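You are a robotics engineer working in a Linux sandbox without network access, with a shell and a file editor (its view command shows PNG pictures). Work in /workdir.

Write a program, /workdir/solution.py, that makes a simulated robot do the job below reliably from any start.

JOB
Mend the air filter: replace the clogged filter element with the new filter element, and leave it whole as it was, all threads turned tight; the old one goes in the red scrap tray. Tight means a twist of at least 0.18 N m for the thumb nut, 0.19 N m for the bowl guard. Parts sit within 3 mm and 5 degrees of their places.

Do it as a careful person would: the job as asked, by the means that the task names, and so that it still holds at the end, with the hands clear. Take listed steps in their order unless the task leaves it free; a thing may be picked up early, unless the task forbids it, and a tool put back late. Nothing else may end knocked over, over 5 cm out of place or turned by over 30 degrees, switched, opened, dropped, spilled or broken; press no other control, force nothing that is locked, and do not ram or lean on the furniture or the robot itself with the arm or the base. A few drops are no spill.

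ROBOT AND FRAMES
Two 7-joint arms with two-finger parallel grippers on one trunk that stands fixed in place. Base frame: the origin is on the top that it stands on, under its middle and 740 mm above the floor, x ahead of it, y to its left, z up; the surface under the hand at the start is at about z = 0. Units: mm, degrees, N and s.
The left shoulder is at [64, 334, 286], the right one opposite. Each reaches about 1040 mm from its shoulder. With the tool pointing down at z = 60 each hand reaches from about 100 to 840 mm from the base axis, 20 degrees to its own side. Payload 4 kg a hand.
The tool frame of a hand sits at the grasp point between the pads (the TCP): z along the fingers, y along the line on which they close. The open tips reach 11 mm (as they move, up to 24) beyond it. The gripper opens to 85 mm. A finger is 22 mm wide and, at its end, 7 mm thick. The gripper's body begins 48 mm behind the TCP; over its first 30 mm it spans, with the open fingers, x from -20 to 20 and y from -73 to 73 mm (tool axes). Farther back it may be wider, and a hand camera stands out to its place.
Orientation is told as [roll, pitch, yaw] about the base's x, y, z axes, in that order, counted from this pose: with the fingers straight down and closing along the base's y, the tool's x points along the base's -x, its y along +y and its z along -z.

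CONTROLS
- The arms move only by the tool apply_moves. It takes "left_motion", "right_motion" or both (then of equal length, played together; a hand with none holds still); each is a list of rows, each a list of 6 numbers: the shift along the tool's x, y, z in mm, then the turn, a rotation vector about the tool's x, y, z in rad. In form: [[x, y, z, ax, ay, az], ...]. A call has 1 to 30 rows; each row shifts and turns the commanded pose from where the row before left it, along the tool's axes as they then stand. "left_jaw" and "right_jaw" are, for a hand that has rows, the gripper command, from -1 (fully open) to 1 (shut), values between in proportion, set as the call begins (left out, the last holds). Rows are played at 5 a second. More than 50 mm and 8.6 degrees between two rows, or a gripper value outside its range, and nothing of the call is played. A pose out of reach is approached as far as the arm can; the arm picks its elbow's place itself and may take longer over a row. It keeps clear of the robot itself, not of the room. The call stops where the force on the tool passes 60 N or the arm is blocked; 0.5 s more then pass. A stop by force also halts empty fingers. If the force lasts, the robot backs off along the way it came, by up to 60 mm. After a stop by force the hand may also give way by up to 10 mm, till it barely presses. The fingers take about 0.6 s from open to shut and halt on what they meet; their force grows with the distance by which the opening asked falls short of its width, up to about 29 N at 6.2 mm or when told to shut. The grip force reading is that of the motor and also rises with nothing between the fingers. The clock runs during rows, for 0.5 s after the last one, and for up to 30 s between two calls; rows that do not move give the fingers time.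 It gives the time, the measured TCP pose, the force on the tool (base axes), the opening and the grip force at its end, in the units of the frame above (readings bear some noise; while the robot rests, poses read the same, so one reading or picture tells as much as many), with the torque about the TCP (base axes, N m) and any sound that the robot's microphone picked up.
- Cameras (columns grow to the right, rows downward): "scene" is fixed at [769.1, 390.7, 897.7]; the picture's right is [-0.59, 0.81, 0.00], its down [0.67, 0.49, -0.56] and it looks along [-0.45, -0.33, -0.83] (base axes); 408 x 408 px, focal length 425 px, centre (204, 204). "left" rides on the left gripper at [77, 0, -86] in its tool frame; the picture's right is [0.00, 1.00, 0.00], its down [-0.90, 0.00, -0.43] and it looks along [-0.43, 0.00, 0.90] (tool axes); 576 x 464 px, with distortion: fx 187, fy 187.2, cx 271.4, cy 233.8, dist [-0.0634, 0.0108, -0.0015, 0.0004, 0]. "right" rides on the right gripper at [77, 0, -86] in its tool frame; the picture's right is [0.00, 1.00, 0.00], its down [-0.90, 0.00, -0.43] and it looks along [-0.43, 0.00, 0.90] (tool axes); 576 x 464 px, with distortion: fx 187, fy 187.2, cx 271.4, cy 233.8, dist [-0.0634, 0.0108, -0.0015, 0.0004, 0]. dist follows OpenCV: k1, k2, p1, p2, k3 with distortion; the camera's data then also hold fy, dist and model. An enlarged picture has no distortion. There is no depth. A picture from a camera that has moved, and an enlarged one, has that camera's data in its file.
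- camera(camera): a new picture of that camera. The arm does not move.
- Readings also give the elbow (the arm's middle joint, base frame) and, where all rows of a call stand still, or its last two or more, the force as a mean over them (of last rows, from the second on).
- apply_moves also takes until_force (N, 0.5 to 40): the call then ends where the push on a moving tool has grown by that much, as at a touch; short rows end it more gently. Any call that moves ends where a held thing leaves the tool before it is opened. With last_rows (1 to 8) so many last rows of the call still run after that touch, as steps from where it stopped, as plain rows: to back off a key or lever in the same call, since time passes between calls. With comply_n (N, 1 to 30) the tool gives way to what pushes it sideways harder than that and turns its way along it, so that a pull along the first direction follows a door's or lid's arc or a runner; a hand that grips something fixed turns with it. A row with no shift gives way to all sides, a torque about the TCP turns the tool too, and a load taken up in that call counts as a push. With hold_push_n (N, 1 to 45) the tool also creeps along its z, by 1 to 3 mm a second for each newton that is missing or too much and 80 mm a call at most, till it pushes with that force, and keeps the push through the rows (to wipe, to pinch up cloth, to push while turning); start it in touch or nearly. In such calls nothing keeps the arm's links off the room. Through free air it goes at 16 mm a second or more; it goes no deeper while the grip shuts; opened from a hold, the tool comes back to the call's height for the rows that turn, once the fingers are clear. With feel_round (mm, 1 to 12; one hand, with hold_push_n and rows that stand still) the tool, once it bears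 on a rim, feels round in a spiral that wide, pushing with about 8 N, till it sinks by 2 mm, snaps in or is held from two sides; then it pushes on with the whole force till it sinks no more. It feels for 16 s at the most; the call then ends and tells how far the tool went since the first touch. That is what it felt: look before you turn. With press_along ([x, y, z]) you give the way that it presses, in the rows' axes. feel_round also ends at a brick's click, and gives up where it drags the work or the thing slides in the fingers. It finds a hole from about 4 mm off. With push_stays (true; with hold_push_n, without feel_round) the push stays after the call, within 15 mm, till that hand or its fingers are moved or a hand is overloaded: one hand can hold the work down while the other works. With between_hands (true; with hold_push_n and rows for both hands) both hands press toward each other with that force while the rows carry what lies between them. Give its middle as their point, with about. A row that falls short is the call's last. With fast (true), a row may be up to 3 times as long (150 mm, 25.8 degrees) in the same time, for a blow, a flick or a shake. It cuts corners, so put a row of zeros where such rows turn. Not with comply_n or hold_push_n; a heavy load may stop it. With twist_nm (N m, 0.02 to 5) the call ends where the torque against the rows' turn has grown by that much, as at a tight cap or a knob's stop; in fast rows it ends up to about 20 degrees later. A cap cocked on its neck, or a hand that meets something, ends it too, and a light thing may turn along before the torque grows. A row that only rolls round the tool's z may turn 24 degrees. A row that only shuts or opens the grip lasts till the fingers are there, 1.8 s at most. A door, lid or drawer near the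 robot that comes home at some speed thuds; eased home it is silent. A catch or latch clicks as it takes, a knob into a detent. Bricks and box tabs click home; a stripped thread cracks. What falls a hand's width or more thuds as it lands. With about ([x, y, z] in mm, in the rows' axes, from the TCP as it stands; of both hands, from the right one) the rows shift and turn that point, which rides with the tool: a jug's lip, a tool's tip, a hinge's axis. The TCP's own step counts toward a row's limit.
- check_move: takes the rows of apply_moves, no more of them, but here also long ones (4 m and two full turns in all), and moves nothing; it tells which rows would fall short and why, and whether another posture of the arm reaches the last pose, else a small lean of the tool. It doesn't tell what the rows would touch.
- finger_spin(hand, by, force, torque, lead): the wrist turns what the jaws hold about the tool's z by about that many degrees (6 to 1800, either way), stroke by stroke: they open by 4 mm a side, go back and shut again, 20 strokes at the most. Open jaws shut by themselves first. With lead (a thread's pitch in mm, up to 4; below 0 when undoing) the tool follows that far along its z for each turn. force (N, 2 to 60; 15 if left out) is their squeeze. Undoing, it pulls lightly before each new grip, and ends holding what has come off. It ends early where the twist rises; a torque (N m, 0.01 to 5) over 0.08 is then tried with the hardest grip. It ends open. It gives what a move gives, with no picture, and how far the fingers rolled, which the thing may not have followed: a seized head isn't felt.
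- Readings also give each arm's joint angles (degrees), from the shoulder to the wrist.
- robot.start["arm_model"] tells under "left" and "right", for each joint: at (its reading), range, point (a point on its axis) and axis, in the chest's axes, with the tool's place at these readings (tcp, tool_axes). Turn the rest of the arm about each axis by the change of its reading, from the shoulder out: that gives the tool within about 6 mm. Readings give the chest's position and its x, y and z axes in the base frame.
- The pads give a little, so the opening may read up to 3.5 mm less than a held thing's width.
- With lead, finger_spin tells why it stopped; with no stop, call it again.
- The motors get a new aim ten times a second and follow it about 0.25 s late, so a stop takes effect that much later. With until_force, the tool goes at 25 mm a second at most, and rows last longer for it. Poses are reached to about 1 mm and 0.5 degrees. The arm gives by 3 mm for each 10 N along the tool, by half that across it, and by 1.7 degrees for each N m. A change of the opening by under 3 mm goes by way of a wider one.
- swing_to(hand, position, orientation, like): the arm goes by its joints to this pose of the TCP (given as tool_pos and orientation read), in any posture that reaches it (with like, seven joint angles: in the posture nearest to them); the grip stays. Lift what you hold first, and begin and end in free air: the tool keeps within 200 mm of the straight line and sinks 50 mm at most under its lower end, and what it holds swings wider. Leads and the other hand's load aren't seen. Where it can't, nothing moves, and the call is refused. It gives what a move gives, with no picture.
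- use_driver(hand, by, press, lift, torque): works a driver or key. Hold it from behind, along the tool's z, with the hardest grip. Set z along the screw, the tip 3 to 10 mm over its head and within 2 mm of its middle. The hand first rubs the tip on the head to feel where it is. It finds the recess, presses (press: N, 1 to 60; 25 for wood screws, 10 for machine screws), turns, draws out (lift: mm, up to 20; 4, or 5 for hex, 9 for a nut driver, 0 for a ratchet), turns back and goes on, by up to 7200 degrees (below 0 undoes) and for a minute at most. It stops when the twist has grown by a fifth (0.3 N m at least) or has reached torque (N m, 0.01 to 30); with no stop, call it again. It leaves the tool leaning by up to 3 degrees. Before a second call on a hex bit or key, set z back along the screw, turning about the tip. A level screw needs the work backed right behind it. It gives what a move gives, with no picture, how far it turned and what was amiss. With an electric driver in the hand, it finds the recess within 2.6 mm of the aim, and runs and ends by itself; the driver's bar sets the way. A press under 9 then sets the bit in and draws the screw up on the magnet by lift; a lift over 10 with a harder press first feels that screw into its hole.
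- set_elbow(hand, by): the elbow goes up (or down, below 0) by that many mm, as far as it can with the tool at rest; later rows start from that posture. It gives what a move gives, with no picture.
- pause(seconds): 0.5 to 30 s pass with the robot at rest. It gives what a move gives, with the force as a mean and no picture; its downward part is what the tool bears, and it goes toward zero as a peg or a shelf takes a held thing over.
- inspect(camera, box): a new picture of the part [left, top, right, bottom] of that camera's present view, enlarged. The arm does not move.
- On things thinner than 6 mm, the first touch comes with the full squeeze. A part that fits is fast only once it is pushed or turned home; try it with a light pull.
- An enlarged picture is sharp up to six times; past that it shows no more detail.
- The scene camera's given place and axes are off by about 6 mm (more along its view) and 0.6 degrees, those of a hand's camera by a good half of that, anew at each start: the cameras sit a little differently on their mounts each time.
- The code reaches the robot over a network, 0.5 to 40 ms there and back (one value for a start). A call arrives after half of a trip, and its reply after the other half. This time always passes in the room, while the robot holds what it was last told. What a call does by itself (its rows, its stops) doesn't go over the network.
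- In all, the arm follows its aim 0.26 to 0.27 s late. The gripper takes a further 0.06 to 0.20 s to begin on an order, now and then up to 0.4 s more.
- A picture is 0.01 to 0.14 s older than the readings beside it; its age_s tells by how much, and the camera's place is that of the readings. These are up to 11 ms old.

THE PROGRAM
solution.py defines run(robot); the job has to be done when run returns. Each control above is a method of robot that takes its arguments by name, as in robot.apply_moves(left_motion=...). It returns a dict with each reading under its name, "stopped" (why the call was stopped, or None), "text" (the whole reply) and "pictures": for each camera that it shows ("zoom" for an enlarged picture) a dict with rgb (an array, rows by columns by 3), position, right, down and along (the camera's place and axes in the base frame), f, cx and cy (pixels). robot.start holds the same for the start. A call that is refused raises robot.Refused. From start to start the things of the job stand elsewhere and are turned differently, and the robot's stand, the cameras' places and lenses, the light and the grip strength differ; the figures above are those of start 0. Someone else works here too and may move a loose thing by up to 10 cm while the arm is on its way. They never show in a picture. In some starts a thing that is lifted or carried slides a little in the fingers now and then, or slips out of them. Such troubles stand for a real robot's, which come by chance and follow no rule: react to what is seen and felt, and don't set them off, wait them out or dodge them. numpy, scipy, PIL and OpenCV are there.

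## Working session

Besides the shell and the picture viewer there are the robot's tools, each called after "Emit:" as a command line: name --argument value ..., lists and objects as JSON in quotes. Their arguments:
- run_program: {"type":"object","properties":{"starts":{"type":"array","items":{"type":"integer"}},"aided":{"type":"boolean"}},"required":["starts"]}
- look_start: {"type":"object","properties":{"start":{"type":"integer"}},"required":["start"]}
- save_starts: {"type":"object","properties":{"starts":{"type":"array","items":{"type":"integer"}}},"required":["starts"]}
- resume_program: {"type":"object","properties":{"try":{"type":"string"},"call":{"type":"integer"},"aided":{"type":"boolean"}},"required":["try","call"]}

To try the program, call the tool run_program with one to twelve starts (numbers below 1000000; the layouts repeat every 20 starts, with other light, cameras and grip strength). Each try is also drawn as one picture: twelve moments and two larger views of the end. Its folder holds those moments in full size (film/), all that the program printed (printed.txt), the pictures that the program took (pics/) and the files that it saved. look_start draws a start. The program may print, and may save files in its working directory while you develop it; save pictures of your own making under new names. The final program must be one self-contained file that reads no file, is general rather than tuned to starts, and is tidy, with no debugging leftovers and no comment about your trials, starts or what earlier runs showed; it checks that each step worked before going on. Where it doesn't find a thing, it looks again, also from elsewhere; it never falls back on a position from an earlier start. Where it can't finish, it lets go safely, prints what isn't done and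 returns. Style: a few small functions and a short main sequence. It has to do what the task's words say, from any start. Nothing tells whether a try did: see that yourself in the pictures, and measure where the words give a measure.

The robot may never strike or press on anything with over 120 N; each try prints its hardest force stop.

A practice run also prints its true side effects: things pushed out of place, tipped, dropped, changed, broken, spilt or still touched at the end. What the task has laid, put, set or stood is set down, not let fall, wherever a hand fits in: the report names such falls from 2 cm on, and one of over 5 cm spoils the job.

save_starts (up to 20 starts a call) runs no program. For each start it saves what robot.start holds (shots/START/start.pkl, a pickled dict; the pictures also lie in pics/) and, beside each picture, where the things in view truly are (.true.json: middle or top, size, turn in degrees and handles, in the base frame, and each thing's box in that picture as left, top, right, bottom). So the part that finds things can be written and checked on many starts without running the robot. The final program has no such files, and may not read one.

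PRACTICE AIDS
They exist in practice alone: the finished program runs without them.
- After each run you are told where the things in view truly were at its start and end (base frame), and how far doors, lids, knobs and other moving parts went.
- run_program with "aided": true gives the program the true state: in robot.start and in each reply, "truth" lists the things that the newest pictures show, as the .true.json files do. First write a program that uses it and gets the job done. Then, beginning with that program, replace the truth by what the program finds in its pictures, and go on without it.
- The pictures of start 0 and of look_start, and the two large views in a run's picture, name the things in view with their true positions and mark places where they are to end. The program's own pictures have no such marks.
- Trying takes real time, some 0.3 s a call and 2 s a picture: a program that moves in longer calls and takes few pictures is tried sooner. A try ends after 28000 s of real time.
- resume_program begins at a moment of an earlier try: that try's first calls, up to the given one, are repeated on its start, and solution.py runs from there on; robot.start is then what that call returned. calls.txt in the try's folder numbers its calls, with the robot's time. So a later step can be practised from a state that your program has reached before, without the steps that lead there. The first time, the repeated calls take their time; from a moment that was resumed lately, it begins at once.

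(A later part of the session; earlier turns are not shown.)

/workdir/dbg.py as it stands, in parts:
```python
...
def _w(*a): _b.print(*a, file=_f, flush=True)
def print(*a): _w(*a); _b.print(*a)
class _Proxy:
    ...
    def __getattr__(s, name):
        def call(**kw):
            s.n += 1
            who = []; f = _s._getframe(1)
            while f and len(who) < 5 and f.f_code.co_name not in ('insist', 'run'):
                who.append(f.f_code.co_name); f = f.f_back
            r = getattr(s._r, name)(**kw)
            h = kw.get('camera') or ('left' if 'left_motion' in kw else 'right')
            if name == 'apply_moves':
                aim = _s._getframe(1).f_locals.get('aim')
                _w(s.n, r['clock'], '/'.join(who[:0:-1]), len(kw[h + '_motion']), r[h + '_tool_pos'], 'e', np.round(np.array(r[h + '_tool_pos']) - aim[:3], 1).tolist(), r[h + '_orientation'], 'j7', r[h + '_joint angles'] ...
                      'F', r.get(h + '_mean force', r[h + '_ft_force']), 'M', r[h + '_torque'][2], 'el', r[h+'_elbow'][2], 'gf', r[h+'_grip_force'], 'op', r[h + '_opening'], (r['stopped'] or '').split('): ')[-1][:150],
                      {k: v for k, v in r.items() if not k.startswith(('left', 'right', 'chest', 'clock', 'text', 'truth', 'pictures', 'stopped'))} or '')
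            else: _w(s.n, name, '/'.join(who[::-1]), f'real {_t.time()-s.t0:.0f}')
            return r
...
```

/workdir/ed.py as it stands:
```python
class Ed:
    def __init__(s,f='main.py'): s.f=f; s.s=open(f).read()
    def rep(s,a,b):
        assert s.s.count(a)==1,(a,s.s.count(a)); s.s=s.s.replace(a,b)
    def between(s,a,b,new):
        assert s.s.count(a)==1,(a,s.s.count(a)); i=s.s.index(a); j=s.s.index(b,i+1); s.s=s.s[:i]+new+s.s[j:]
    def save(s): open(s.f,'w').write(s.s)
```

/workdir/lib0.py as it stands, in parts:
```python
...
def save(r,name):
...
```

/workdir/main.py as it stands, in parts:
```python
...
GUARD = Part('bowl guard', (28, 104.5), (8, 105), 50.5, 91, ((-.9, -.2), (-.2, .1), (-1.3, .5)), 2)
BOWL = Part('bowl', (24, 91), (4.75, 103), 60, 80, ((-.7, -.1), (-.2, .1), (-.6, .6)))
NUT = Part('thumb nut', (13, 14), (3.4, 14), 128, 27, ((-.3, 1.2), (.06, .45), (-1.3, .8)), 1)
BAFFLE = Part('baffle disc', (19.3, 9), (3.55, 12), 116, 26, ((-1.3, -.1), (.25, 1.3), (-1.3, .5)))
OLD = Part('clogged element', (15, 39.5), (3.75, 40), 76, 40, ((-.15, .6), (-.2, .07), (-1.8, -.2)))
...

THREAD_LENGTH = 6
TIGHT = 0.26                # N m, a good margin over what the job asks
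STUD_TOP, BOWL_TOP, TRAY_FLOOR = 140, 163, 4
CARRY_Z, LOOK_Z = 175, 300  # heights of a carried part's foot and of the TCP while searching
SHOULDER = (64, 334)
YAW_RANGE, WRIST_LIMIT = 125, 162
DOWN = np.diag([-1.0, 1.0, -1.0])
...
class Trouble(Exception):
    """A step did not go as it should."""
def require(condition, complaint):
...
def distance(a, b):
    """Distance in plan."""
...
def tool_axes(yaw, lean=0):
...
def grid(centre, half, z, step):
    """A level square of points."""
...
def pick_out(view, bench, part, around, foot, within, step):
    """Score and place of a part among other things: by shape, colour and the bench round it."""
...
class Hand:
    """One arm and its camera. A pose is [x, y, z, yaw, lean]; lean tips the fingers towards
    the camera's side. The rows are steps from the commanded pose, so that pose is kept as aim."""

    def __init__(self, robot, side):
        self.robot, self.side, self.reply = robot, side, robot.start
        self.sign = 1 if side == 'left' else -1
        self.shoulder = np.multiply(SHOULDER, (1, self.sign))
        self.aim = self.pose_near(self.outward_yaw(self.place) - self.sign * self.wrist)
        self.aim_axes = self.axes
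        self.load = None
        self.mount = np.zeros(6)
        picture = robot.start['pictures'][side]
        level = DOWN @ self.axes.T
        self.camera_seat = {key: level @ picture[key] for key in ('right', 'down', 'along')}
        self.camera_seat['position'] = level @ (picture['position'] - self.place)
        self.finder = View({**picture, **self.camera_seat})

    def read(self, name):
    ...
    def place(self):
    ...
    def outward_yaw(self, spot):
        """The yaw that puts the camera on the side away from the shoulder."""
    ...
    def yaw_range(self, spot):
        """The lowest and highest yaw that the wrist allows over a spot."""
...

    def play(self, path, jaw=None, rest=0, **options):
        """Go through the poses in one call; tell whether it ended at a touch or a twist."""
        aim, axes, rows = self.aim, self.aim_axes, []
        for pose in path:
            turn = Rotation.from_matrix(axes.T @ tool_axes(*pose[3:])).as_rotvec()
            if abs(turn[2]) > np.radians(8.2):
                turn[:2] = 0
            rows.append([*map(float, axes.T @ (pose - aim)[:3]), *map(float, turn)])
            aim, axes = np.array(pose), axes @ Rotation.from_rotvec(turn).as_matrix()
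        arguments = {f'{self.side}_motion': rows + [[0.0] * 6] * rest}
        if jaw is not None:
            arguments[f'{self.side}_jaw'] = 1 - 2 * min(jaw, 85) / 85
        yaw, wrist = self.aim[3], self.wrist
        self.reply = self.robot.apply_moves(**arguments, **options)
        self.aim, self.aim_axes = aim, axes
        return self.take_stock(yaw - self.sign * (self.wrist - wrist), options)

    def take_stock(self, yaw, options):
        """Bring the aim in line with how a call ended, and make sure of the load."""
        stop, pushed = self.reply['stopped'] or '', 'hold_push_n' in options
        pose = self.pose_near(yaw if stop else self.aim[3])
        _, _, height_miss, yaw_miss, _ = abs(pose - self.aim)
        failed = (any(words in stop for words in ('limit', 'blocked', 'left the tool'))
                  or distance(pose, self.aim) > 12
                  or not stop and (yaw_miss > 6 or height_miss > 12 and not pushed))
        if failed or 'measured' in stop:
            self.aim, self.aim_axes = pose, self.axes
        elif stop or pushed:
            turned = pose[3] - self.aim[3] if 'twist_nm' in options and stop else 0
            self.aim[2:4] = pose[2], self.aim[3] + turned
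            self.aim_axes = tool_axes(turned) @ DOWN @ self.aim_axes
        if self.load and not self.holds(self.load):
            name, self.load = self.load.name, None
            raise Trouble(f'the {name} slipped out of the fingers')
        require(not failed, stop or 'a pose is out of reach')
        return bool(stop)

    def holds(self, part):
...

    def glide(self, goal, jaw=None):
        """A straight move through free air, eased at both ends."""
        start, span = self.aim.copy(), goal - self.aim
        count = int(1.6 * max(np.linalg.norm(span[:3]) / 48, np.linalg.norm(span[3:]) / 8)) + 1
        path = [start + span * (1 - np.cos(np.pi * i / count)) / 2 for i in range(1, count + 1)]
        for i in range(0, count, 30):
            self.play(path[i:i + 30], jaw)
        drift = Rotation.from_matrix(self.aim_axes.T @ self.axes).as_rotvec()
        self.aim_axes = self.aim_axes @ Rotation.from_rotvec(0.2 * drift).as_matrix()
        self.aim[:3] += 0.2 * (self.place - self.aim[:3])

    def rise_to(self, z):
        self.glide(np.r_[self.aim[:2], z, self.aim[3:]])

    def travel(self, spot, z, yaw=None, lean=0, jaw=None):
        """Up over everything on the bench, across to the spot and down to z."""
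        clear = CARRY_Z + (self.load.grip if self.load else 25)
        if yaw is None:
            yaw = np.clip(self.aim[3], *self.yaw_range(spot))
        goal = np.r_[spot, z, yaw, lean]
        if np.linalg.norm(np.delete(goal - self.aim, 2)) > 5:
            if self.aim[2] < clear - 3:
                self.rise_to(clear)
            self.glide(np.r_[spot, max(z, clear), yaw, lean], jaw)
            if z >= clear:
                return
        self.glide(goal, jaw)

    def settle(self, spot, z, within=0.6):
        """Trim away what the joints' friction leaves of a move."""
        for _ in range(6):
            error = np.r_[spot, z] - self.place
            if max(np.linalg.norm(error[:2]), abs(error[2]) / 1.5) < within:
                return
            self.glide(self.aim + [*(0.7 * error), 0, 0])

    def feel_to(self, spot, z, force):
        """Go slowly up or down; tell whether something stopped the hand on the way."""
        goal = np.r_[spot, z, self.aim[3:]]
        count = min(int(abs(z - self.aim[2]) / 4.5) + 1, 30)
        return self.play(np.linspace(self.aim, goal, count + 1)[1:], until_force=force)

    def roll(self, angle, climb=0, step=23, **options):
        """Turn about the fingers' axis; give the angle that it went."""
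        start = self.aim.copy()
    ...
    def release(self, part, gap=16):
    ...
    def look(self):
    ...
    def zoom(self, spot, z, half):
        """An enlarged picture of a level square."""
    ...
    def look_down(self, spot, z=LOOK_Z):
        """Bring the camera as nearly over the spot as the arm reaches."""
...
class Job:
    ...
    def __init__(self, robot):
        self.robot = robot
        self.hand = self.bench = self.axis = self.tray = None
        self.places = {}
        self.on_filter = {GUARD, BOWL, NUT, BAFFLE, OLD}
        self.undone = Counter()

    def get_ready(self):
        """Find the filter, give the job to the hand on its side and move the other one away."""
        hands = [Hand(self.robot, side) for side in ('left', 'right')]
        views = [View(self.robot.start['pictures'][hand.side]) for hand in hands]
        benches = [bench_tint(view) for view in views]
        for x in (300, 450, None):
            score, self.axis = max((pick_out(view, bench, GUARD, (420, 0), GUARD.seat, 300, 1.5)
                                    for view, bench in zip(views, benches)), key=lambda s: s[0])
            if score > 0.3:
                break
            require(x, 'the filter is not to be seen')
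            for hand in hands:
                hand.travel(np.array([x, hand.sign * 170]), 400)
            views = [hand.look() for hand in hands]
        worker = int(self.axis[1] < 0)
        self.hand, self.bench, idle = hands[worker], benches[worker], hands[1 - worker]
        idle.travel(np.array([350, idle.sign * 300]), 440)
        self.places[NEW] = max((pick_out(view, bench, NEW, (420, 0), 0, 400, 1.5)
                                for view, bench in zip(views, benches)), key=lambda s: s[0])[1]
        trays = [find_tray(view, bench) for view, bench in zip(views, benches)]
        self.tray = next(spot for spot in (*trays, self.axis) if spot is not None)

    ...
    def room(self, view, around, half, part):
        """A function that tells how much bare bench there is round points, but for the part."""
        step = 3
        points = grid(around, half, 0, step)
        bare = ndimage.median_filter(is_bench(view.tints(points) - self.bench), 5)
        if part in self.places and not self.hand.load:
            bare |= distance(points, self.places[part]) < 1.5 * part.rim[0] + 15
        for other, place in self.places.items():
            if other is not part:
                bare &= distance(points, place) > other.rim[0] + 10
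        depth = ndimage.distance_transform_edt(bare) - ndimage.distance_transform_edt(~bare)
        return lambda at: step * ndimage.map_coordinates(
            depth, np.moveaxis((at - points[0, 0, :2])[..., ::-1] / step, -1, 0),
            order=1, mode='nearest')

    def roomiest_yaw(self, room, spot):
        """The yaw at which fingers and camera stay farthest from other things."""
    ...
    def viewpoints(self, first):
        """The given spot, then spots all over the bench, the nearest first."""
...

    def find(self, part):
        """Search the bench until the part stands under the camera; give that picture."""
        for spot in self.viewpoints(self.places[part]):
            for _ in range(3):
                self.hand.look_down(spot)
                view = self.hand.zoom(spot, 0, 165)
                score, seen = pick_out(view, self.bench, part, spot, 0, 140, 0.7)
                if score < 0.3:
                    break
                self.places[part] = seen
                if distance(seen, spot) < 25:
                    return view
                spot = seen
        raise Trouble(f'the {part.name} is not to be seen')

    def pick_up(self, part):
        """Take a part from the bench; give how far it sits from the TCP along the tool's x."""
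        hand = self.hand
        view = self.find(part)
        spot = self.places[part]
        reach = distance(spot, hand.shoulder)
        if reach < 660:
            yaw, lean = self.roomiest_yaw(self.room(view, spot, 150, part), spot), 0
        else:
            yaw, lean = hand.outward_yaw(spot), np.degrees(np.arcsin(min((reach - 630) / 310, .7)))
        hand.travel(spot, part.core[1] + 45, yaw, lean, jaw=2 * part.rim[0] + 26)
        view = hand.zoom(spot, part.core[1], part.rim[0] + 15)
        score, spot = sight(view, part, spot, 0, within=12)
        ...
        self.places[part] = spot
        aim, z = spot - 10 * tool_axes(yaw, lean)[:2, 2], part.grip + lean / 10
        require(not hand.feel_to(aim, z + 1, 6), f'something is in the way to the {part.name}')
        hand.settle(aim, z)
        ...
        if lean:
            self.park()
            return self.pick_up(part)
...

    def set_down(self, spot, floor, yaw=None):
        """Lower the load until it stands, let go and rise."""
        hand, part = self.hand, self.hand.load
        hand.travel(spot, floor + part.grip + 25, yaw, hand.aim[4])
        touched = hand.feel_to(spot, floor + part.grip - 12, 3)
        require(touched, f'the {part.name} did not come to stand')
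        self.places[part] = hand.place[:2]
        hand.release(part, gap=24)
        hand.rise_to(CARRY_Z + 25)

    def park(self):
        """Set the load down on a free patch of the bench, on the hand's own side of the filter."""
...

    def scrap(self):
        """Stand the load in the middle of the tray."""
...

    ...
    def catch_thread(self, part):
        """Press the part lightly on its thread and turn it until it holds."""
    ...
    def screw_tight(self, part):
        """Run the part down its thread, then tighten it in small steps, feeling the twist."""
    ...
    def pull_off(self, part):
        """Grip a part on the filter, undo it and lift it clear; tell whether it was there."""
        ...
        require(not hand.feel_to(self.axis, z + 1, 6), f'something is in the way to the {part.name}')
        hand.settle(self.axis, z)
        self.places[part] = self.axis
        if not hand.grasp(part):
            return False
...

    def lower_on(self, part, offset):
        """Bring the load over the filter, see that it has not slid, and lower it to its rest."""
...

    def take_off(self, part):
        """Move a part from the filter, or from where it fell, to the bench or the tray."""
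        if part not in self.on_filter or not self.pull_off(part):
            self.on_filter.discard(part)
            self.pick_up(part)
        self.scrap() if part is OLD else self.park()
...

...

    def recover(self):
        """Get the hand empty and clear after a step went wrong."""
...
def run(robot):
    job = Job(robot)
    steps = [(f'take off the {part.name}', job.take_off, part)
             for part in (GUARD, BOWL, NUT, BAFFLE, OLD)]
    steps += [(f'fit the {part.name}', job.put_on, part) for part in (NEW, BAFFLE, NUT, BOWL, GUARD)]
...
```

```bash
cd /workdir && ls runs/019_start41/pics | tr '\n' ' '; cat > /tmp/fk.py <<'EOF'
import pickle,numpy as np
from scipy.spatial.transform import Rotation as R
from scipy.optimize import least_squares
m=pickle.load(open('/workdir/shots/0/start.pkl','rb'))['arm_model']['left']
def fk(q):
    p=np.array(m['tcp']);A=np.array(m['tool_axes']).T
    for i in reversed(range(7)):
        r=R.from_rotvec(np.radians(q[i]-m['at'][i])*np.array(m['axis'][i]));c=np.array(m['point'][i])
        p=r.apply(p-c)+c;A=r.as_matrix()@A
    return p+[0,0,285.8],A
D=np.diag([-1.,1,-1])
def ik(x,y,z,w,j3=0):
    b=np.degrees(np.arctan2(y-334,x-64));T=R.from_euler('z',b+180-w,degrees=True).as_matrix()@D
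    def f(q):
        p,A=fk(q);return [*(p-[x,y,z]),*(300*R.from_matrix(T.T@A).as_rotvec()),q[2]-j3]
    s=least_squares(f,[-b,10+abs(j3)/3,j3,100,0,70,w]);return s.x
if __name__=='__main__':
  for a,b,j3 in [((410,85,200,120),(630,170,200,-120),0),((175,85,200,0),(630,170,200,0),0),((125,85,200,0),(360,85,200,0),0),((410,85,200,120),(410,185,200,-120),30),((410,85,200,120),(410,185,200,-120),100),((410,85,200,120),(250,185,300,-120),100),((250,185,300,0),(500,185,200,-120),0),((250,185,200,0),(400,185,200,-120),0)]:
    qa,qb=ik(*a,j3),ik(*b);t=np.linspace(0,1,21);P=np.array([fk(qa+(qb-qa)*s)[0] for s in t]);tilt=max(np.degrees(np.arccos(-fk(qa+(qb-qa)*s)[1][2,2].clip(-1,1))) for s in t)
    d=P[-1,:2]-P[0,:2];n=np.array([-d[1],d[0]])/np.linalg.norm(d)
    print(a,b,j3,qa.round(),qb.round(),'zmin %.0f zmax %.0f side %.0f tilt %.0f'%(P[:,2].min(),P[:,2].max(),abs((P[:,:2]-P[0,:2])@n).max(),tilt))
  for r in (200,215,230,245,260): print(r,ik(64+r*.7,334-r*.714,26,0).round(),ik(64+r*.7,334-r*.714,40,0).round())
  for r in (650,680,700,720): print(r,ik(64+r*.7,334-r*.714,26,0).round(),ik(64+r*.7,334-r*.714,266,0).round())
EOF
python /tmp/fk.py
```

```text
000_left.json 000_left.png 000_right.json 000_right.png 000_scene.json 000_scene.png 004_zoom.json 004_zoom.png 007_zoom.json 007_zoom.png 010_zoom.json 010_zoom.png 013_zoom.json 013_zoom.png 015_zoom.json 015_zoom.png 049_left.json 049_left.png 071_left.json 071_left.png 144_left.json 144_left.png 163_zoom.json 163_zoom.png 166_zoom.json 166_zoom.png 169_zoom.json 169_zoom.png 172_zoom.json 172_zoom.png 175_zoom.json 175_zoom.png 178_zoom.json 178_zoom.png 182_zoom.json 182_zoom.png 185_zoom.json 185_zoom.png 188_zoom.json 188_zoom.png 191_zoom.json 191_zoom.png 195_zoom.json 195_zoom.png (410, 85, 200, 120) (630, 170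, 200, -120) 0 [ 35.  22.  -0.  99.  -0.  58. 121.] [  16.   43.   -0.   62.   -0.   75. -119.] zmin 200 zmax 205 side 20 tilt 0
(175, 85, 200, 0) (630, 170, 200, 0) 0 [ 65.   3.  -0. 125.  -0.  51.   1.] [16. 43. -0. 62. -0. 75.  1.] zmin 200 zmax 220 side 85 tilt 0
(125, 85, 200, 0) (360, 85, 200, 0) 0 [ 75.   1.  -0. 128.  -0.  51.   1.] [ 39.  18.  -0. 107.  -0.  56.   1.] zmin 200 zmax 204 side 25 tilt 0
(410, 85, 200, 120) (410, 185, 200, -120) 30 [ 56.  24.  30. 100. -13.  60. 134.] [  22.   17.    0.  108.   -0.   55. -119.] zmin 196 zmax 200 side 2 tilt 1
(410, 85, 200, 120) (410, 185, 200, -120) 100 [167. -45. 100. 101.  47.  75.  78.] [  22.   17.    0.  108.   -0.   55. -119.] zmin 200 zmax 384 side 15 tilt 23
(410, 85, 200, 120) (250, 185, 300, -120) 100 [167. -45. 100. 101.  47.  75.  78.] [  37.   -8.    0.  116.   -0.   73. -118.] zmin 200 zmax 369 side 54 tilt 16
(250, 185, 300, 0) (500, 185, 200, -120) 0 [ 37.  -8.  -0. 116.  -0.  73.   2.] [  18.   27.    0.   92.   -0.   61. -119.] zmin 200 zmax 300 side 21 tilt 0
(250, 185, 200, 0) (400, 185, 200, -120) 0 [ 37.  -1.  -0. 130.  -0.  51.   2.] [  23.   16.   -0.  110.   -0.   55. -119.] zmin 200 zmax 204 side 8 tilt 0
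200 [ 44.  30.  -0. 152.  -0.  -2.   2.] [ 44.  26.   0. 151.   0.   3.   2.]
215 [ 44.  30.   0. 149.   0.   1.   2.] [ 44.  26.   0. 149.   0.   5.   2.]
230 [ 44.  30.  -0. 146.   0.   3.   2.] [ 44.  27.   0. 146.  -0.   7.   2.]
245 [ 44.  31.   0. 144.   0.   6.   2.] [ 44.  27.   0. 143.  -0.   9.   2.]
260 [ 44.  31.   0. 141.  -0.   8.   2.] [ 44.  28.   0. 141.  -0.  12.   2.]
650 [45. 62.  0. 56. -0. 62.  1.] [45. 53.  0. 29. -0. 97.  1.]
680 [45. 67. -0. 44. -0. 69.  1.] [ 45.  67.  -0.  -0.  -0. 113.   1.]
700 [45. 71.  0. 35. -0. 74.  1.] [ 45.  67.  -0.  -0.  -0. 111.   1.]
720 [45. 77.  0. 22. -0. 81.  1.] [ 45.  68.   0.  -0.  -0. 109.   1.]
```

```bash
cd /workdir && python - <<'EOF'
from PIL import Image
ims=[Image.open(f'runs/019_start41/pics/{n}.png').convert('RGB') for n in ('144_left','163_zoom','166_zoom','169_zoom')]
print([i.size for i in ims])
W=Image.new('RGB',(1200,1000))
for k,i in enumerate(ims):
    i.thumbnail((600,500)); W.paste(i,(k%2*600,k//2*500))
W.save('v/fp41.png')
EOF
```

```text
[(576, 464), (576, 461), (576, 461), (576, 461)]
```

View /workdir/v/fp41.png

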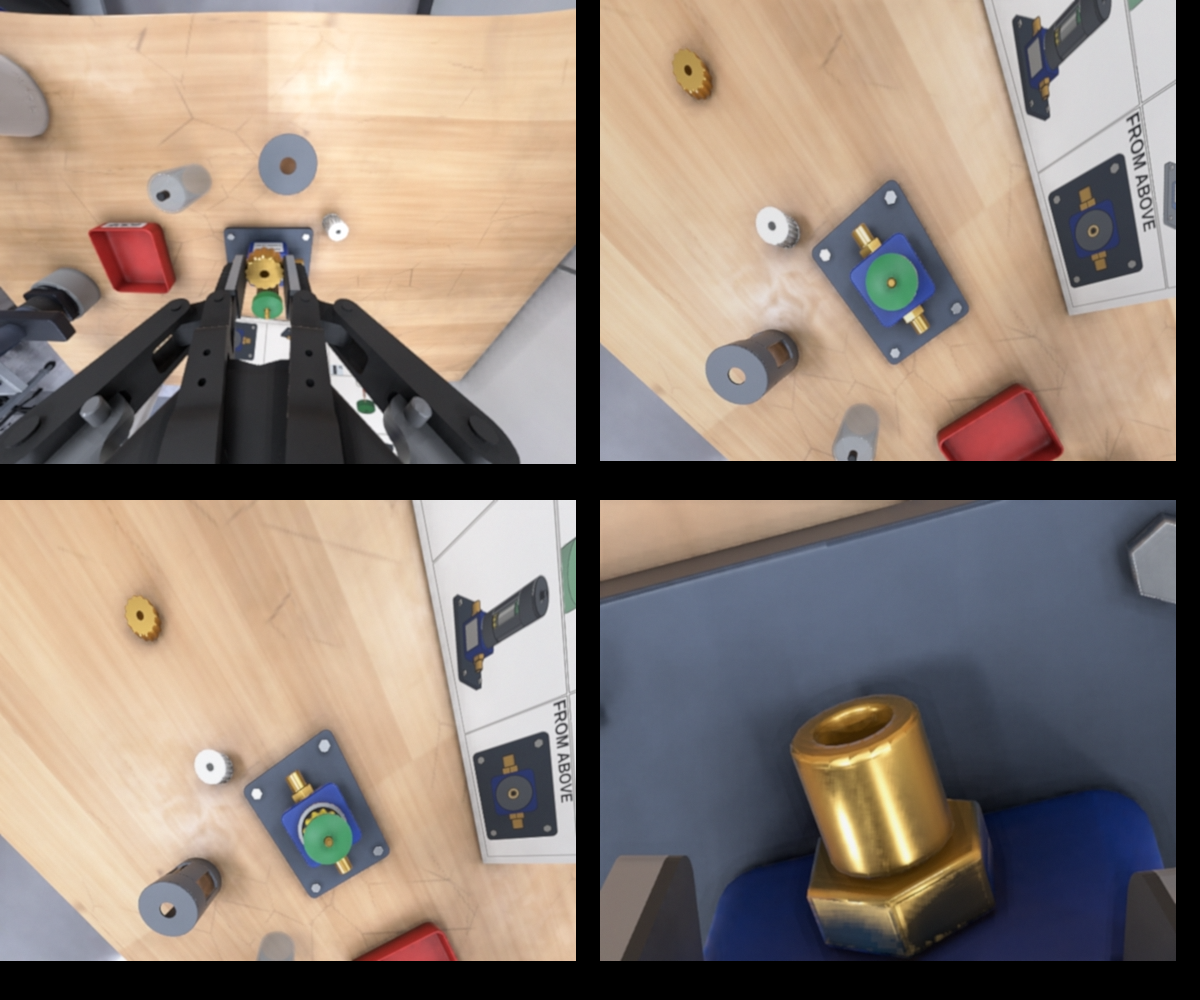

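```bash
cd /workdir && cat > /tmp/fk2.py <<'EOF'
import sys; sys.path.insert(0,'/tmp')
from fk import *
for qa in ([66.9,54.1,103.2,111.4,-51.9,87.4,-59.4],[-38.1,54.5,-96.2,108.2,54.2,84.0,62.9],[46.1,18.3,43.6,110.9,-14.9,56.7,-102.8]):
  qa=np.array(qa);p=fk(qa)[0]
  for d in ((0,0),(0,100),(-150,0),(150,0)):
    qb=ik(p[0]+d[0],p[1]+d[1],p[2],0);t=np.linspace(0,1,21);P=np.array([fk(qa+(qb-qa)*s)[0] for s in t])
    print(d,(P-np.linspace(P[0],P[-1],21)).min(0).round(),(P-np.linspace(P[0],P[-1],21)).max(0).round())
EOF
python /tmp/fk2.py
```

```text
(0, 0) [-62.   0. -59.] [ 0. 36.  0.]
(0, 100) [-63.   0. -58.] [ 0. 28.  0.]
(-150, 0) [-60.   0. -45.] [ 0. 11.  0.]
(150, 0) [-62.   0. -66.] [ 0. 43.  0.]
(0, 0) [-67.  -5. -54.] [0. 0. 0.]
(0, 100) [-62. -10. -54.] [0. 0. 0.]
(-150, 0) [-53.  -4. -41.] [ 0. 23.  0.]
(150, 0) [-69. -13. -61.] [0. 0. 0.]
(0, 0) [-4.  0. -6.] [0. 2. 0.]
(0, 100) [-0.  0. -6.] [0. 2. 0.]
(-150, 0) [-5. -9. -3.] [0. 0. 0.]
(150, 0) [-1. -3. -3.] [0. 0. 0.]
```

```bash
cd /workdir && cp main.py old/main_v3.py && cat > /tmp/e2.py <<'EOF'
import sys; sys.path.insert(0,'/workdir')
from ed import Ed
e=Ed()
e.rep("CARRY_Z, LOOK_Z = 175, 300 ","CARRY_Z, LOOK_Z = 180, 300 ")
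e.rep("SHOULDER = (64, 334)\n","SHOULDER, HAND_LENGTH = (64, 334), 310\n")
e.rep("""        self.load = None
        self.mount = np.zeros(6)
""","""        self.load, self.places = None, {}
        self.mount = np.zeros(6)
""")
e.rep("""    the camera's side. The rows are steps from the commanded pose, so that pose is kept as aim.\"\"\"""",
"""    the camera's side. The rows are steps from the commanded pose, so that pose is kept as aim.
    places tells where each part was last held or seen.\"\"\"""")
e.rep("""    def play(self""","""    def lean_for(self, spot):
        \"\"\"The lean along the outward yaw that keeps the wrist within the arm's reach.\"\"\"
        reach = distance(spot, self.shoulder)
        beyond = 0 if 255 < reach < 640 else reach - np.clip(reach, 270, 620)
        return np.degrees(np.arcsin(np.clip(beyond / HAND_LENGTH, -0.5, 0.7)))

    def play(self""")
e.rep("""        if self.load and not self.holds(self.load):
            name, self.load = self.load.name, None
            raise Trouble(f'the {name} slipped out of the fingers')
""","""        if self.load:
            self.places[self.load] = pose[:2]
            if not self.holds(self.load):
                name, self.load = self.load.name, None
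                raise Trouble(f'the {name} slipped out of the fingers')
""")
e.between("    def glide(self","    def settle(self",'''    def rise_to(self, z):
        """Go straight up or down through free air, eased at both ends."""
        count = int(abs(z - self.aim[2]) / 30) + 1
        shares = (1 - np.cos(np.linspace(0, np.pi, count + 1)[1:])) / 2
        self.play(self.aim + np.outer(shares, [0, 0, z - self.aim[2], 0, 0]))

    def swing(self, goal):
        """Go to a pose by the joints, elbow up: a twisted arm would run into its stops."""
        if abs(self.read('joint angles')[2]) > 30:
            self.reply = self.robot.set_elbow(hand=self.side, by=300)
        x, y, z, yaw, lean = map(float, goal)
        outward = float(self.outward_yaw(goal))
        self.reply = self.robot.swing_to(
            hand=self.side, position=[x, y, z], orientation=[0, lean, (yaw + 180) % 360 - 180],
            like=[180 - self.sign * outward, 10, 0, 100, 0, 70, self.sign * (outward - yaw)])
        self.aim, self.aim_axes = np.array(goal), tool_axes(yaw, lean)
        self.take_stock(self.outward_yaw(self.place) - self.sign * self.wrist, {})

    def travel(self, spot, z, yaw=None, lean=0, jaw=None):
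        """Up over everything on the bench, across to the spot in short legs and down to z."""
        clear = CARRY_Z + (self.load.grip if self.load else 25)
        if yaw is None:
            yaw = np.clip(self.aim[3], *self.yaw_range(spot))
        goal = np.r_[spot, max(z, clear), yaw, lean]
        if np.linalg.norm(np.delete(goal - self.aim, 2)) > 5 or z >= clear:
            if self.aim[2] < clear - 3:
                self.rise_to(clear)
            for pose in np.linspace(self.aim, goal, int(distance(goal, self.aim) / 200) + 2)[1:]:
                self.swing(pose)
        if z < clear:
            require(not self.feel_to(spot, z, 6, jaw), 'something is in the way')

''')
e.rep("self.glide(self.aim + [*(0.7 * error), 0, 0])","self.play([self.aim + [*(0.7 * error), 0, 0]])")
e.rep("def feel_to(self, spot, z, force):","def feel_to(self, spot, z, force, jaw=None):")
e.rep("self.play(np.linspace(self.aim, goal, count + 1)[1:], until_force=force)","self.play(np.linspace(self.aim, goal, count + 1)[1:], jaw, until_force=force)")
# job
e.rep("""        self.hand = self.bench = self.axis = self.tray = None
        self.places = {}
        self.on_filter = {GUARD, BOWL, NUT, BAFFLE, OLD}
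""","""        self.hand = self.places = self.bench = self.axis = self.tray = None
""")
e.rep("""        idle.travel(np.array([350, idle.sign * 300]), 440)
""","""        idle.travel(np.array([350, idle.sign * 300]), 440)
        self.places = self.hand.places
        self.places.update(dict.fromkeys(STACK, self.axis))
""")
e.rep("\nTHREAD_LENGTH = 6\n","STACK = (GUARD, BOWL, NUT, BAFFLE, OLD)\n\nTHREAD_LENGTH = 6\n")
e.rep("if part in self.places and not self.hand.load:","if not self.hand.load:")
e.between("    def find(self","    def pick_up",'''    def find(self, part):
        """Search the bench until the part stands under the camera; give that picture."""
        for spot in self.viewpoints(self.places[part]):
            for _ in range(3):
                self.hand.look_down(spot)
                view = self.hand.zoom(spot, 0, 185)
                score, seen = pick_out(view, self.bench, part, spot, 0, 160, 0.7)
                if score < 0.45:
                    break
                if distance(seen, spot) < 25 and score > 0.55:
                    self.places[part] = seen
                    return view
                spot = seen
        raise Trouble(f'the {part.name} is not to be seen')

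''')
e.between("        reach = distance(spot, hand.shoulder)\n        if reach < 660","        hand.travel(spot, part.core[1] + 45","""        yaw, lean = hand.outward_yaw(spot), hand.lean_for(spot)
        if not lean:
            yaw = self.roomiest_yaw(self.room(view, spot, 150, part), spot)
""")
e.rep("part.grip + lean / 10","part.grip + abs(lean) / 10")
e.rep("""        self.places[part] = hand.place[:2]
        hand.release(part, gap=24)""","""        hand.release(part, gap=24)""")
e.between("        hand, part = self.hand, self.hand.load\n        lookout","    def scrap(",'''        hand, part, lean = self.hand, self.hand.load, self.hand.aim[4]
        lookout = self.axis + [0, hand.sign * 100]
        sideways = np.clip(hand.sign * 270, *hand.yaw_range(lookout))
        hand.travel(lookout, CARRY_Z + part.grip, sideways, lean)
        room = self.room(hand.look(), lookout, 360, part)
        spots = grid(lookout, 300, 0, 10)[..., :2].reshape(-1, 2)
        reach = distance(spots, hand.shoulder)
        wrist_reach = reach - HAND_LENGTH * np.sin(np.radians(lean))
        spots = spots[(abs(reach - 440) < 160) & (abs(wrist_reach - 440) < 160) & (spots[:, 0] > 200)
                      & (hand.sign * (spots - self.axis)[:, 1] > 0)]
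        spot = spots[(np.minimum(room(spots), 85) - distance(spots, self.axis) / 10).argmax()]
        require(room(spot[None]) > 45, f'there is no free place for the {part.name}')
        self.set_down(spot, 0, hand.outward_yaw(spot) if abs(lean) > 3 else self.roomiest_yaw(room, spot))

''')
e.rep("""        hand.settle(self.axis, z)
        self.places[part] = self.axis
""","""        hand.settle(self.axis, z)
""")
e.between("    def take_off(","    def recover(",'''    def on_filter(self, part):
        return distance(self.places[part], self.axis) < 25

    def take_off(self, part):
        """Move a part from the filter, or from where it fell, to the bench or the tray."""
        if not (self.on_filter(part) and self.pull_off(part)):
            self.pick_up(part)
        self.scrap() if part is OLD else self.park()

    def put_on(self, part):
        """Fetch a part, seat it on the filter and tighten it if it has a thread."""
        if self.on_filter(part):
            self.take_off(part)
        self.lower_on(part, self.pick_up(part))
        if part.pitch:
            self.catch_thread(part)
            self.screw_tight(part)
        self.hand.release(part)
        self.hand.rise_to(CARRY_Z + 25)

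''')
e.rep("""                    self.on_filter.discard(part)
                    self.park()""","""                    self.park()""")
e.rep("""    steps = [(f'take off the {part.name}', job.take_off, part)
             for part in (GUARD, BOWL, NUT, BAFFLE, OLD)]""","""    steps = [(f'take off the {part.name}', job.take_off, part) for part in STACK]""")
e.save()
EOF
python /tmp/e2.py && python - <<'EOF'
s=open('/workdir/dbg.py').read()
s=s.replace("h = kw.get('camera') or","h = kw.get('camera') or kw.get('hand') or")
s=s.replace("            else: _w(s.n, name,","            elif name in ('swing_to', 'set_elbow'): _w(s.n, r['clock'], name, '/'.join(who[::-1]), r[h + '_tool_pos'], r[h + '_orientation'], r[h + '_joint angles'], 'op', r[h + '_opening'], r['stopped'] or '')\n            else: _w(s.n, name,")
open('/workdir/dbg.py','w').write(s)
EOF
cd /workdir; grep -n "glide\|on_filter" main.py; cat main.py dbg.py > solution.py; python -c "import main"
```

```text
645:    def on_filter(self, part):
650:        if not (self.on_filter(part) and self.pull_off(part)):
656:        if self.on_filter(part):
```

Emit:
run_program --starts '[39,53,30,41,42,43,44,45,46,47,48,49]'

```text
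start 39: the program ran to its end; ended at 763 s after 362 calls; force stops 0; side effects: none; picture: runs/022_start39/film.png
truly, at the start (base frame, mm): new filter element middle [178.0, -152.0, 20.0], turned 22.0 degrees; clear filter bowl middle [390.0, -85.0, 112.0], turned 0.0 degrees; bowl guard middle [390.0, -85.0, 103.0], turned 0.0 degrees; clogged filter element middle [390.0, -85.0, 96.0], turned 0.0 degrees; scrap top [625.0, -85.0, 4.0], turned 0.0 degrees; air filter leaflet middle [403.0, 174.0, 133.0], turned 10.0 degrees
truly, at the end (base frame, mm): new filter element middle [390.0, -84.0, 96.0], turned 21.0 degrees; clear filter bowl middle [390.0, -84.0, 112.0], turned 92.0 degrees; bowl guard middle [390.0, -85.0, 103.0], turned -148.0 degrees; clogged filter element middle [626.0, -85.0, 24.0], turned 89.0 degrees; scrap top [625.0, -85.0, 4.0], turned 0.0 degrees; air filter leaflet middle [403.0, 174.0, 133.0], turned 10.0 degrees; red scrap tray middle [625.0, -85.0, 18.0], turned 0.0 degrees
The filter is mended.

start 53: the program ran to its end; ended at 813 s after 393 calls; force stops 0; side effects: none; picture: runs/022_start53/film.png
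truly, at the start (base frame, mm): swirl ring middle [460.0, 85.0, 71.0], turned 180.0 degrees; new filter element middle [742.0, 31.0, 20.0], turned -35.0 degrees; clear filter bowl middle [460.0, 85.0, 112.0], turned 180.0 degrees; bowl guard middle [460.0, 85.0, 103.0], turned 180.0 degrees; clogged filter element middle [460.0, 85.0, 96.0], turned 180.0 degrees; scrap top [225.0, 85.0, 4.0], turned 180.0 degrees; air filter leaflet middle [383.0, -103.0, 133.0], turned 178.0 degrees; red scrap tray middle [225.0, 85.0, 18.0], turned 180.0 degrees
truly, at the end (base frame, mm): swirl ring middle [460.0, 85.0, 71.0], turned 180.0 degrees; new filter element middle [459.0, 84.0, 96.0], turned -13.0 degrees; baffle disc middle [459.0, 85.0, 122.0], turned 172.0 degrees; clear filter bowl middle [460.0, 84.0, 112.0], turned -166.0 degrees; thumb nut middle [460.0, 85.0, 135.0], turned -101.0 degrees; bowl guard middle [460.0, 85.0, 103.0], turned 59.0 degrees; clogged filter element middle [226.0, 84.0, 24.0], turned 101.0 degrees; scrap top [225.0, 85.0, 4.0], turned 180.0 degrees; air filter leaflet middle [383.0, -103.0, 133.0], turned 178.0 degrees; red scrap tray middle [225.0, 85.0, 18.0], turned 180.0 degrees
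Trouble: the bowl guard slipped out of the fingers.
The filter is mended.

start 30: the program ran to its end; ended at 727 s after 361 calls; force stops 0; side effects: none; picture: runs/022_start30/film.png
truly, at the start (base frame, mm): swirl ring middle [390.0, -85.0, 71.0], turned 0.0 degrees; new filter element middle [247.0, -148.0, 20.0], turned -114.0 degrees; clear filter bowl middle [390.0, -85.0, 112.0], turned 0.0 degrees; bowl guard middle [390.0, -85.0, 103.0], turned 0.0 degrees; clogged filter element middle [390.0, -85.0, 96.0], turned 0.0 degrees; scrap top [625.0, -85.0, 4.0], turned 0.0 degrees; air filter leaflet middle [473.0, 140.0, 133.0], turned 8.0 degrees
truly, at the end (base frame, mm): new filter element middle [391.0, -85.0, 96.0], turned -114.0 degrees; clear filter bowl middle [390.0, -86.0, 112.0], turned 20.0 degrees; bowl guard middle [390.0, -85.0, 103.0], turned 176.0 degrees; clogged filter element middle [625.0, -84.0, 24.0], turned 52.0 degrees; scrap top [625.0, -85.0, 4.0], turned 0.0 degrees; air filter leaflet middle [473.0, 140.0, 133.0], turned 8.0 degrees; red scrap tray middle [625.0, -85.0, 18.0], turned 0.0 degrees
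The filter is mended.

start 41: the program ran to its end; ended at 277 s after 131 calls; force stops 0; side effects: none; picture: runs/022_start41/film.png
truly, at the start (base frame, mm): swirl ring middle [410.0, 85.0, 71.0], turned 180.0 degrees; new filter element middle [514.0, 148.0, 20.0], turned -135.0 degrees; clear filter bowl middle [410.0, 85.0, 112.0], turned 180.0 degrees; bowl guard middle [410.0, 85.0, 103.0], turned 180.0 degrees; clogged filter element middle [410.0, 85.0, 96.0], turned 180.0 degrees; scrap top [175.0, 85.0, 4.0], turned 180.0 degrees; air filter leaflet middle [459.0, -184.0, 133.0], turned 172.0 degrees
truly, at the end (base frame, mm): swirl ring middle [410.0, 85.0, 71.0], turned -180.0 degrees; new filter element middle [514.0, 148.0, 20.0], turned -135.0 degrees; baffle disc middle [410.0, 85.0, 122.0], turned -180.0 degrees; clear filter bowl middle [539.0, 256.0, 52.0], turned 149.0 degrees; thumb nut middle [622.0, 139.0, 7.0], turned -127.0 degrees; bowl guard middle [410.0, 246.0, 52.0], turned -115.0 degrees; clogged filter element middle [410.0, 85.0, 96.0], turned -180.0 degrees; scrap top [175.0, 85.0, 4.0], turned 180.0 degrees; air filter leaflet middle [459.0, -184.0, 133.0], turned 172.0 degrees
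Trouble: the thumb nut slipped out of the fingers.
Stopped, as stopped in row 1 (left hand): the held thing left the tool; the commanded pose is now the measured one. Not done: take off the thumb nut, take off the baffle disc, take off the clogged element, fit the new element, fit the baffle disc, fit the thumb nut, fit the bowl, fit the bowl guard.

start 42: the program ran to its end; ended at 739 s after 353 calls; force stops 0; side effects: none; picture: runs/022_start42/film.png
truly, at the start (base frame, mm): swirl ring middle [460.0, 85.0, 71.0], turned -180.0 degrees; new filter element middle [753.0, 28.0, 20.0], turned -36.0 degrees; clear filter bowl middle [460.0, 85.0, 112.0], turned 180.0 degrees; bowl guard middle [460.0, 85.0, 103.0], turned 180.0 degrees; clogged filter element middle [460.0, 85.0, 96.0], turned -180.0 degrees; scrap top [225.0, 85.0, 4.0], turned -180.0 degrees; air filter leaflet middle [471.0, -215.0, 133.0], turned 164.0 degrees; red scrap tray middle [225.0, 85.0, 18.0], turned -180.0 degrees
truly, at the end (base frame, mm): swirl ring middle [460.0, 84.0, 71.0], turned 180.0 degrees; new filter element middle [460.0, 85.0, 96.0], turned -15.0 degrees; baffle disc middle [460.0, 85.0, 122.0], turned -152.0 degrees; clear filter bowl middle [460.0, 85.0, 112.0], turned 147.0 degrees; thumb nut middle [460.0, 85.0, 135.0], turned 173.0 degrees; bowl guard middle [460.0, 85.0, 103.0], turned -69.0 degrees; clogged filter element middle [225.0, 83.0, 24.0], turned 120.0 degrees; scrap top [225.0, 85.0, 4.0], turned 180.0 degrees; air filter leaflet middle [471.0, -215.0, 133.0], turned 164.0 degrees; red scrap tray middle [225.0, 85.0, 18.0], turned 180.0 degrees
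The filter is mended.

start 43: the program ran to its end; ended at 739 s after 377 calls; force stops 0; side effects: none; picture: runs/022_start43/film.png
truly, at the start (base frame, mm): swirl ring middle [390.0, -85.0, 71.0], turned 0.0 degrees; new filter element middle [238.0, -51.0, 20.0], turned 165.0 degrees; clear filter bowl middle [390.0, -85.0, 112.0], turned 0.0 degrees; bowl guard middle [390.0, -85.0, 103.0], turned 0.0 degrees; clogged filter element middle [390.0, -85.0, 96.0], turned 0.0 degrees; scrap top [625.0, -85.0, 4.0], turned 0.0 degrees; air filter leaflet middle [405.0, 122.0, 133.0], turned 0.0 degrees
truly, at the end (base frame, mm): new filter element middle [389.0, -85.0, 96.0], turned 165.0 degrees; baffle disc middle [391.0, -85.0, 122.0], turned 32.0 degrees; clear filter bowl middle [390.0, -85.0, 112.0], turned 24.0 degrees; thumb nut middle [390.0, -85.0, 135.0], turned -95.0 degrees; bowl guard middle [390.0, -85.0, 103.0], turned -157.0 degrees; clogged filter element middle [625.0, -84.0, 24.0], turned 39.0 degrees; scrap top [625.0, -85.0, 4.0], turned 0.0 degrees; air filter leaflet middle [405.0, 122.0, 133.0], turned 0.0 degrees; red scrap tray middle [625.0, -85.0, 18.0], turned 0.0 degrees
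Trouble: the bowl guard slipped out of the fingers.
The filter is mended.

start 44: the program ran to its end; ended at 865 s after 423 calls; force stops 0; side effects: none; picture: runs/022_start44/film.png
truly, at the start (base frame, mm): new filter element middle [231.0, -124.0, 20.0], turned -126.0 degrees; clear filter bowl middle [390.0, -85.0, 112.0], turned 0.0 degrees; bowl guard middle [390.0, -85.0, 103.0], turned 0.0 degrees; clogged filter element middle [390.0, -85.0, 96.0], turned 0.0 degrees; scrap top [625.0, -85.0, 4.0], turned 0.0 degrees; air filter leaflet middle [452.0, 146.0, 133.0], turned 8.0 degrees
truly, at the end (base frame, mm): new filter element middle [390.0, -85.0, 96.0], turned -33.0 degrees; clear filter bowl middle [390.0, -85.0, 112.0], turned -140.0 degrees; bowl guard middle [390.0, -85.0, 103.0], turned -153.0 degrees; clogged filter element middle [625.0, -84.0, 24.0], turned 40.0 degrees; scrap top [625.0, -85.0, 4.0], turned 0.0 degrees; air filter leaflet middle [452.0, 146.0, 133.0], turned 8.0 degrees; red scrap tray middle [625.0, -85.0, 18.0], turned 0.0 degrees
Trouble: the thumb nut slipped out of the fingers.
Trouble: the new element slid in the fingers.
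The filter is mended.

start 45: the program ran to its end; ended at 736 s after 361 calls; force stops 0; side effects: none; picture: runs/022_start45/film.png
truly, at the start (base frame, mm): new filter element middle [272.0, -11.0, 20.0], turned -74.0 degrees; clear filter bowl middle [390.0, -85.0, 112.0], turned 0.0 degrees; bowl guard middle [390.0, -85.0, 103.0], turned 0.0 degrees; clogged filter element middle [390.0, -85.0, 96.0], turned 0.0 degrees; scrap top [625.0, -85.0, 4.0], turned 0.0 degrees; air filter leaflet middle [506.0, 203.0, 133.0], turned 10.0 degrees
truly, at the end (base frame, mm): new filter element middle [390.0, -85.0, 96.0], turned -72.0 degrees; clear filter bowl middle [390.0, -86.0, 112.0], turned 92.0 degrees; thumb nut middle [390.0, -85.0, 135.0], turned 41.0 degrees; bowl guard middle [390.0, -85.0, 103.0], turned -149.0 degrees; clogged filter element middle [626.0, -84.0, 24.0], turned 27.0 degrees; scrap top [625.0, -85.0, 4.0], turned 0.0 degrees; red scrap tray middle [625.0, -85.0, 18.0], turned 0.0 degrees; air filter leaflet middle [506.0, 203.0, 133.0], turned 10.0 degrees
Trouble: the new element is no longer where it was.
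The filter is mended.

start 46: the program ran to its end; ended at 716 s after 358 calls; force stops 0; side effects: none; picture: runs/022_start46/film.png
truly, at the start (base frame, mm): swirl ring middle [410.0, 85.0, 71.0], turned 180.0 degrees; new filter element middle [630.0, 171.0, 20.0], turned -171.0 degrees; clear filter bowl middle [410.0, 85.0, 112.0], turned 180.0 degrees; bowl guard middle [410.0, 85.0, 103.0], turned 180.0 degrees; clogged filter element middle [410.0, 85.0, 96.0], turned 180.0 degrees; scrap top [175.0, 85.0, 4.0], turned 180.0 degrees; air filter leaflet middle [436.0, -215.0, 133.0], turned 164.0 degrees
truly, at the end (base frame, mm): swirl ring middle [410.0, 85.0, 71.0], turned 180.0 degrees; new filter element middle [410.0, 84.0, 96.0], turned -171.0 degrees; baffle disc middle [411.0, 85.0, 122.0], turned -170.0 degrees; clear filter bowl middle [410.0, 85.0, 112.0], turned -172.0 degrees; thumb nut middle [410.0, 85.0, 135.0], turned 177.0 degrees; bowl guard middle [410.0, 85.0, 103.0], turned -147.0 degrees; clogged filter element middle [175.0, 84.0, 24.0], turned 113.0 degrees; scrap top [175.0, 85.0, 4.0], turned 180.0 degrees; air filter leaflet middle [436.0, -215.0, 133.0], turned 164.0 degrees; red scrap tray middle [175.0, 85.0, 18.0], turned 180.0 degrees
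The filter is mended.

start 47: the program ran to its end; ended at 689 s after 345 calls; force stops 0; side effects: none; picture: runs/022_start47/film.png
truly, at the start (base frame, mm): new filter element middle [502.0, -1.0, 20.0], turned -58.0 degrees; clear filter bowl middle [410.0, 85.0, 112.0], turned 180.0 degrees; bowl guard middle [410.0, 85.0, 103.0], turned 180.0 degrees; scrap top [175.0, 85.0, 4.0], turned 180.0 degrees; air filter leaflet middle [427.0, -215.0, 133.0], turned 171.0 degrees; red scrap tray middle [175.0, 85.0, 18.0], turned 180.0 degrees
truly, at the end (base frame, mm): swirl ring middle [410.0, 85.0, 71.0], turned 180.0 degrees; new filter element middle [411.0, 84.0, 96.0], turned -58.0 degrees; baffle disc middle [410.0, 85.0, 122.0], turned -178.0 degrees; clear filter bowl middle [410.0, 85.0, 112.0], turned 123.0 degrees; thumb nut middle [410.0, 85.0, 135.0], turned -115.0 degrees; bowl guard middle [410.0, 85.0, 103.0], turned -107.0 degrees; clogged filter element middle [175.0, 84.0, 24.0], turned 68.0 degrees; scrap top [175.0, 85.0, 4.0], turned 180.0 degrees; air filter leaflet middle [427.0, -215.0, 133.0], turned 171.0 degrees; red scrap tray middle [175.0, 85.0, 18.0], turned 180.0 degrees
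The filter is mended.

start 48: the program ran to its end; ended at 739 s after 378 calls; force stops 0; side effects: none; picture: runs/022_start48/film.png
truly, at the start (base frame, mm): new filter element middle [127.0, 41.0, 20.0], turned -35.0 degrees; clear filter bowl middle [390.0, -85.0, 112.0], turned 0.0 degrees; bowl guard middle [390.0, -85.0, 103.0], turned 0.0 degrees; scrap top [625.0, -85.0, 4.0], turned 0.0 degrees; air filter leaflet middle [485.0, 156.0, 133.0], turned 10.0 degrees
truly, at the end (base frame, mm): new filter element middle [390.0, -85.0, 96.0], turned -36.0 degrees; clear filter bowl middle [389.0, -85.0, 112.0], turned 91.0 degrees; bowl guard middle [390.0, -85.0, 103.0], turned -149.0 degrees; clogged filter element middle [625.0, -84.0, 24.0], turned 98.0 degrees; scrap top [625.0, -85.0, 4.0], turned 0.0 degrees; air filter leaflet middle [485.0, 156.0, 133.0], turned 10.0 degrees; red scrap tray middle [625.0, -85.0, 18.0], turned 0.0 degrees
The filter is mended.

start 49: the program ran to its end; ended at 760 s after 365 calls; force stops 0; side effects: none; picture: runs/022_start49/film.png
truly, at the start (base frame, mm): swirl ring middle [390.0, -85.0, 71.0], turned 0.0 degrees; new filter element middle [346.0, -211.0, 20.0], turned 102.0 degrees; clear filter bowl middle [390.0, -85.0, 112.0], turned 0.0 degrees; bowl guard middle [390.0, -85.0, 103.0], turned 0.0 degrees; clogged filter element middle [390.0, -85.0, 96.0], turned 0.0 degrees; scrap top [625.0, -85.0, 4.0], turned 0.0 degrees; air filter leaflet middle [475.0, 122.0, 133.0], turned 1.0 degrees
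truly, at the end (base frame, mm): new filter element middle [389.0, -85.0, 96.0], turned 101.0 degrees; clear filter bowl middle [390.0, -84.0, 112.0], turned -114.0 degrees; thumb nut middle [390.0, -85.0, 135.0], turned -111.0 degrees; bowl guard middle [390.0, -85.0, 103.0], turned -133.0 degrees; clogged filter element middle [624.0, -84.0, 24.0], turned 89.0 degrees; scrap top [625.0, -85.0, 4.0], turned 0.0 degrees; air filter leaflet middle [475.0, 122.0, 133.0], turned 1.0 degrees; red scrap tray middle [625.0, -85.0, 18.0], turned 0.0 degrees
The filter is mended.
```

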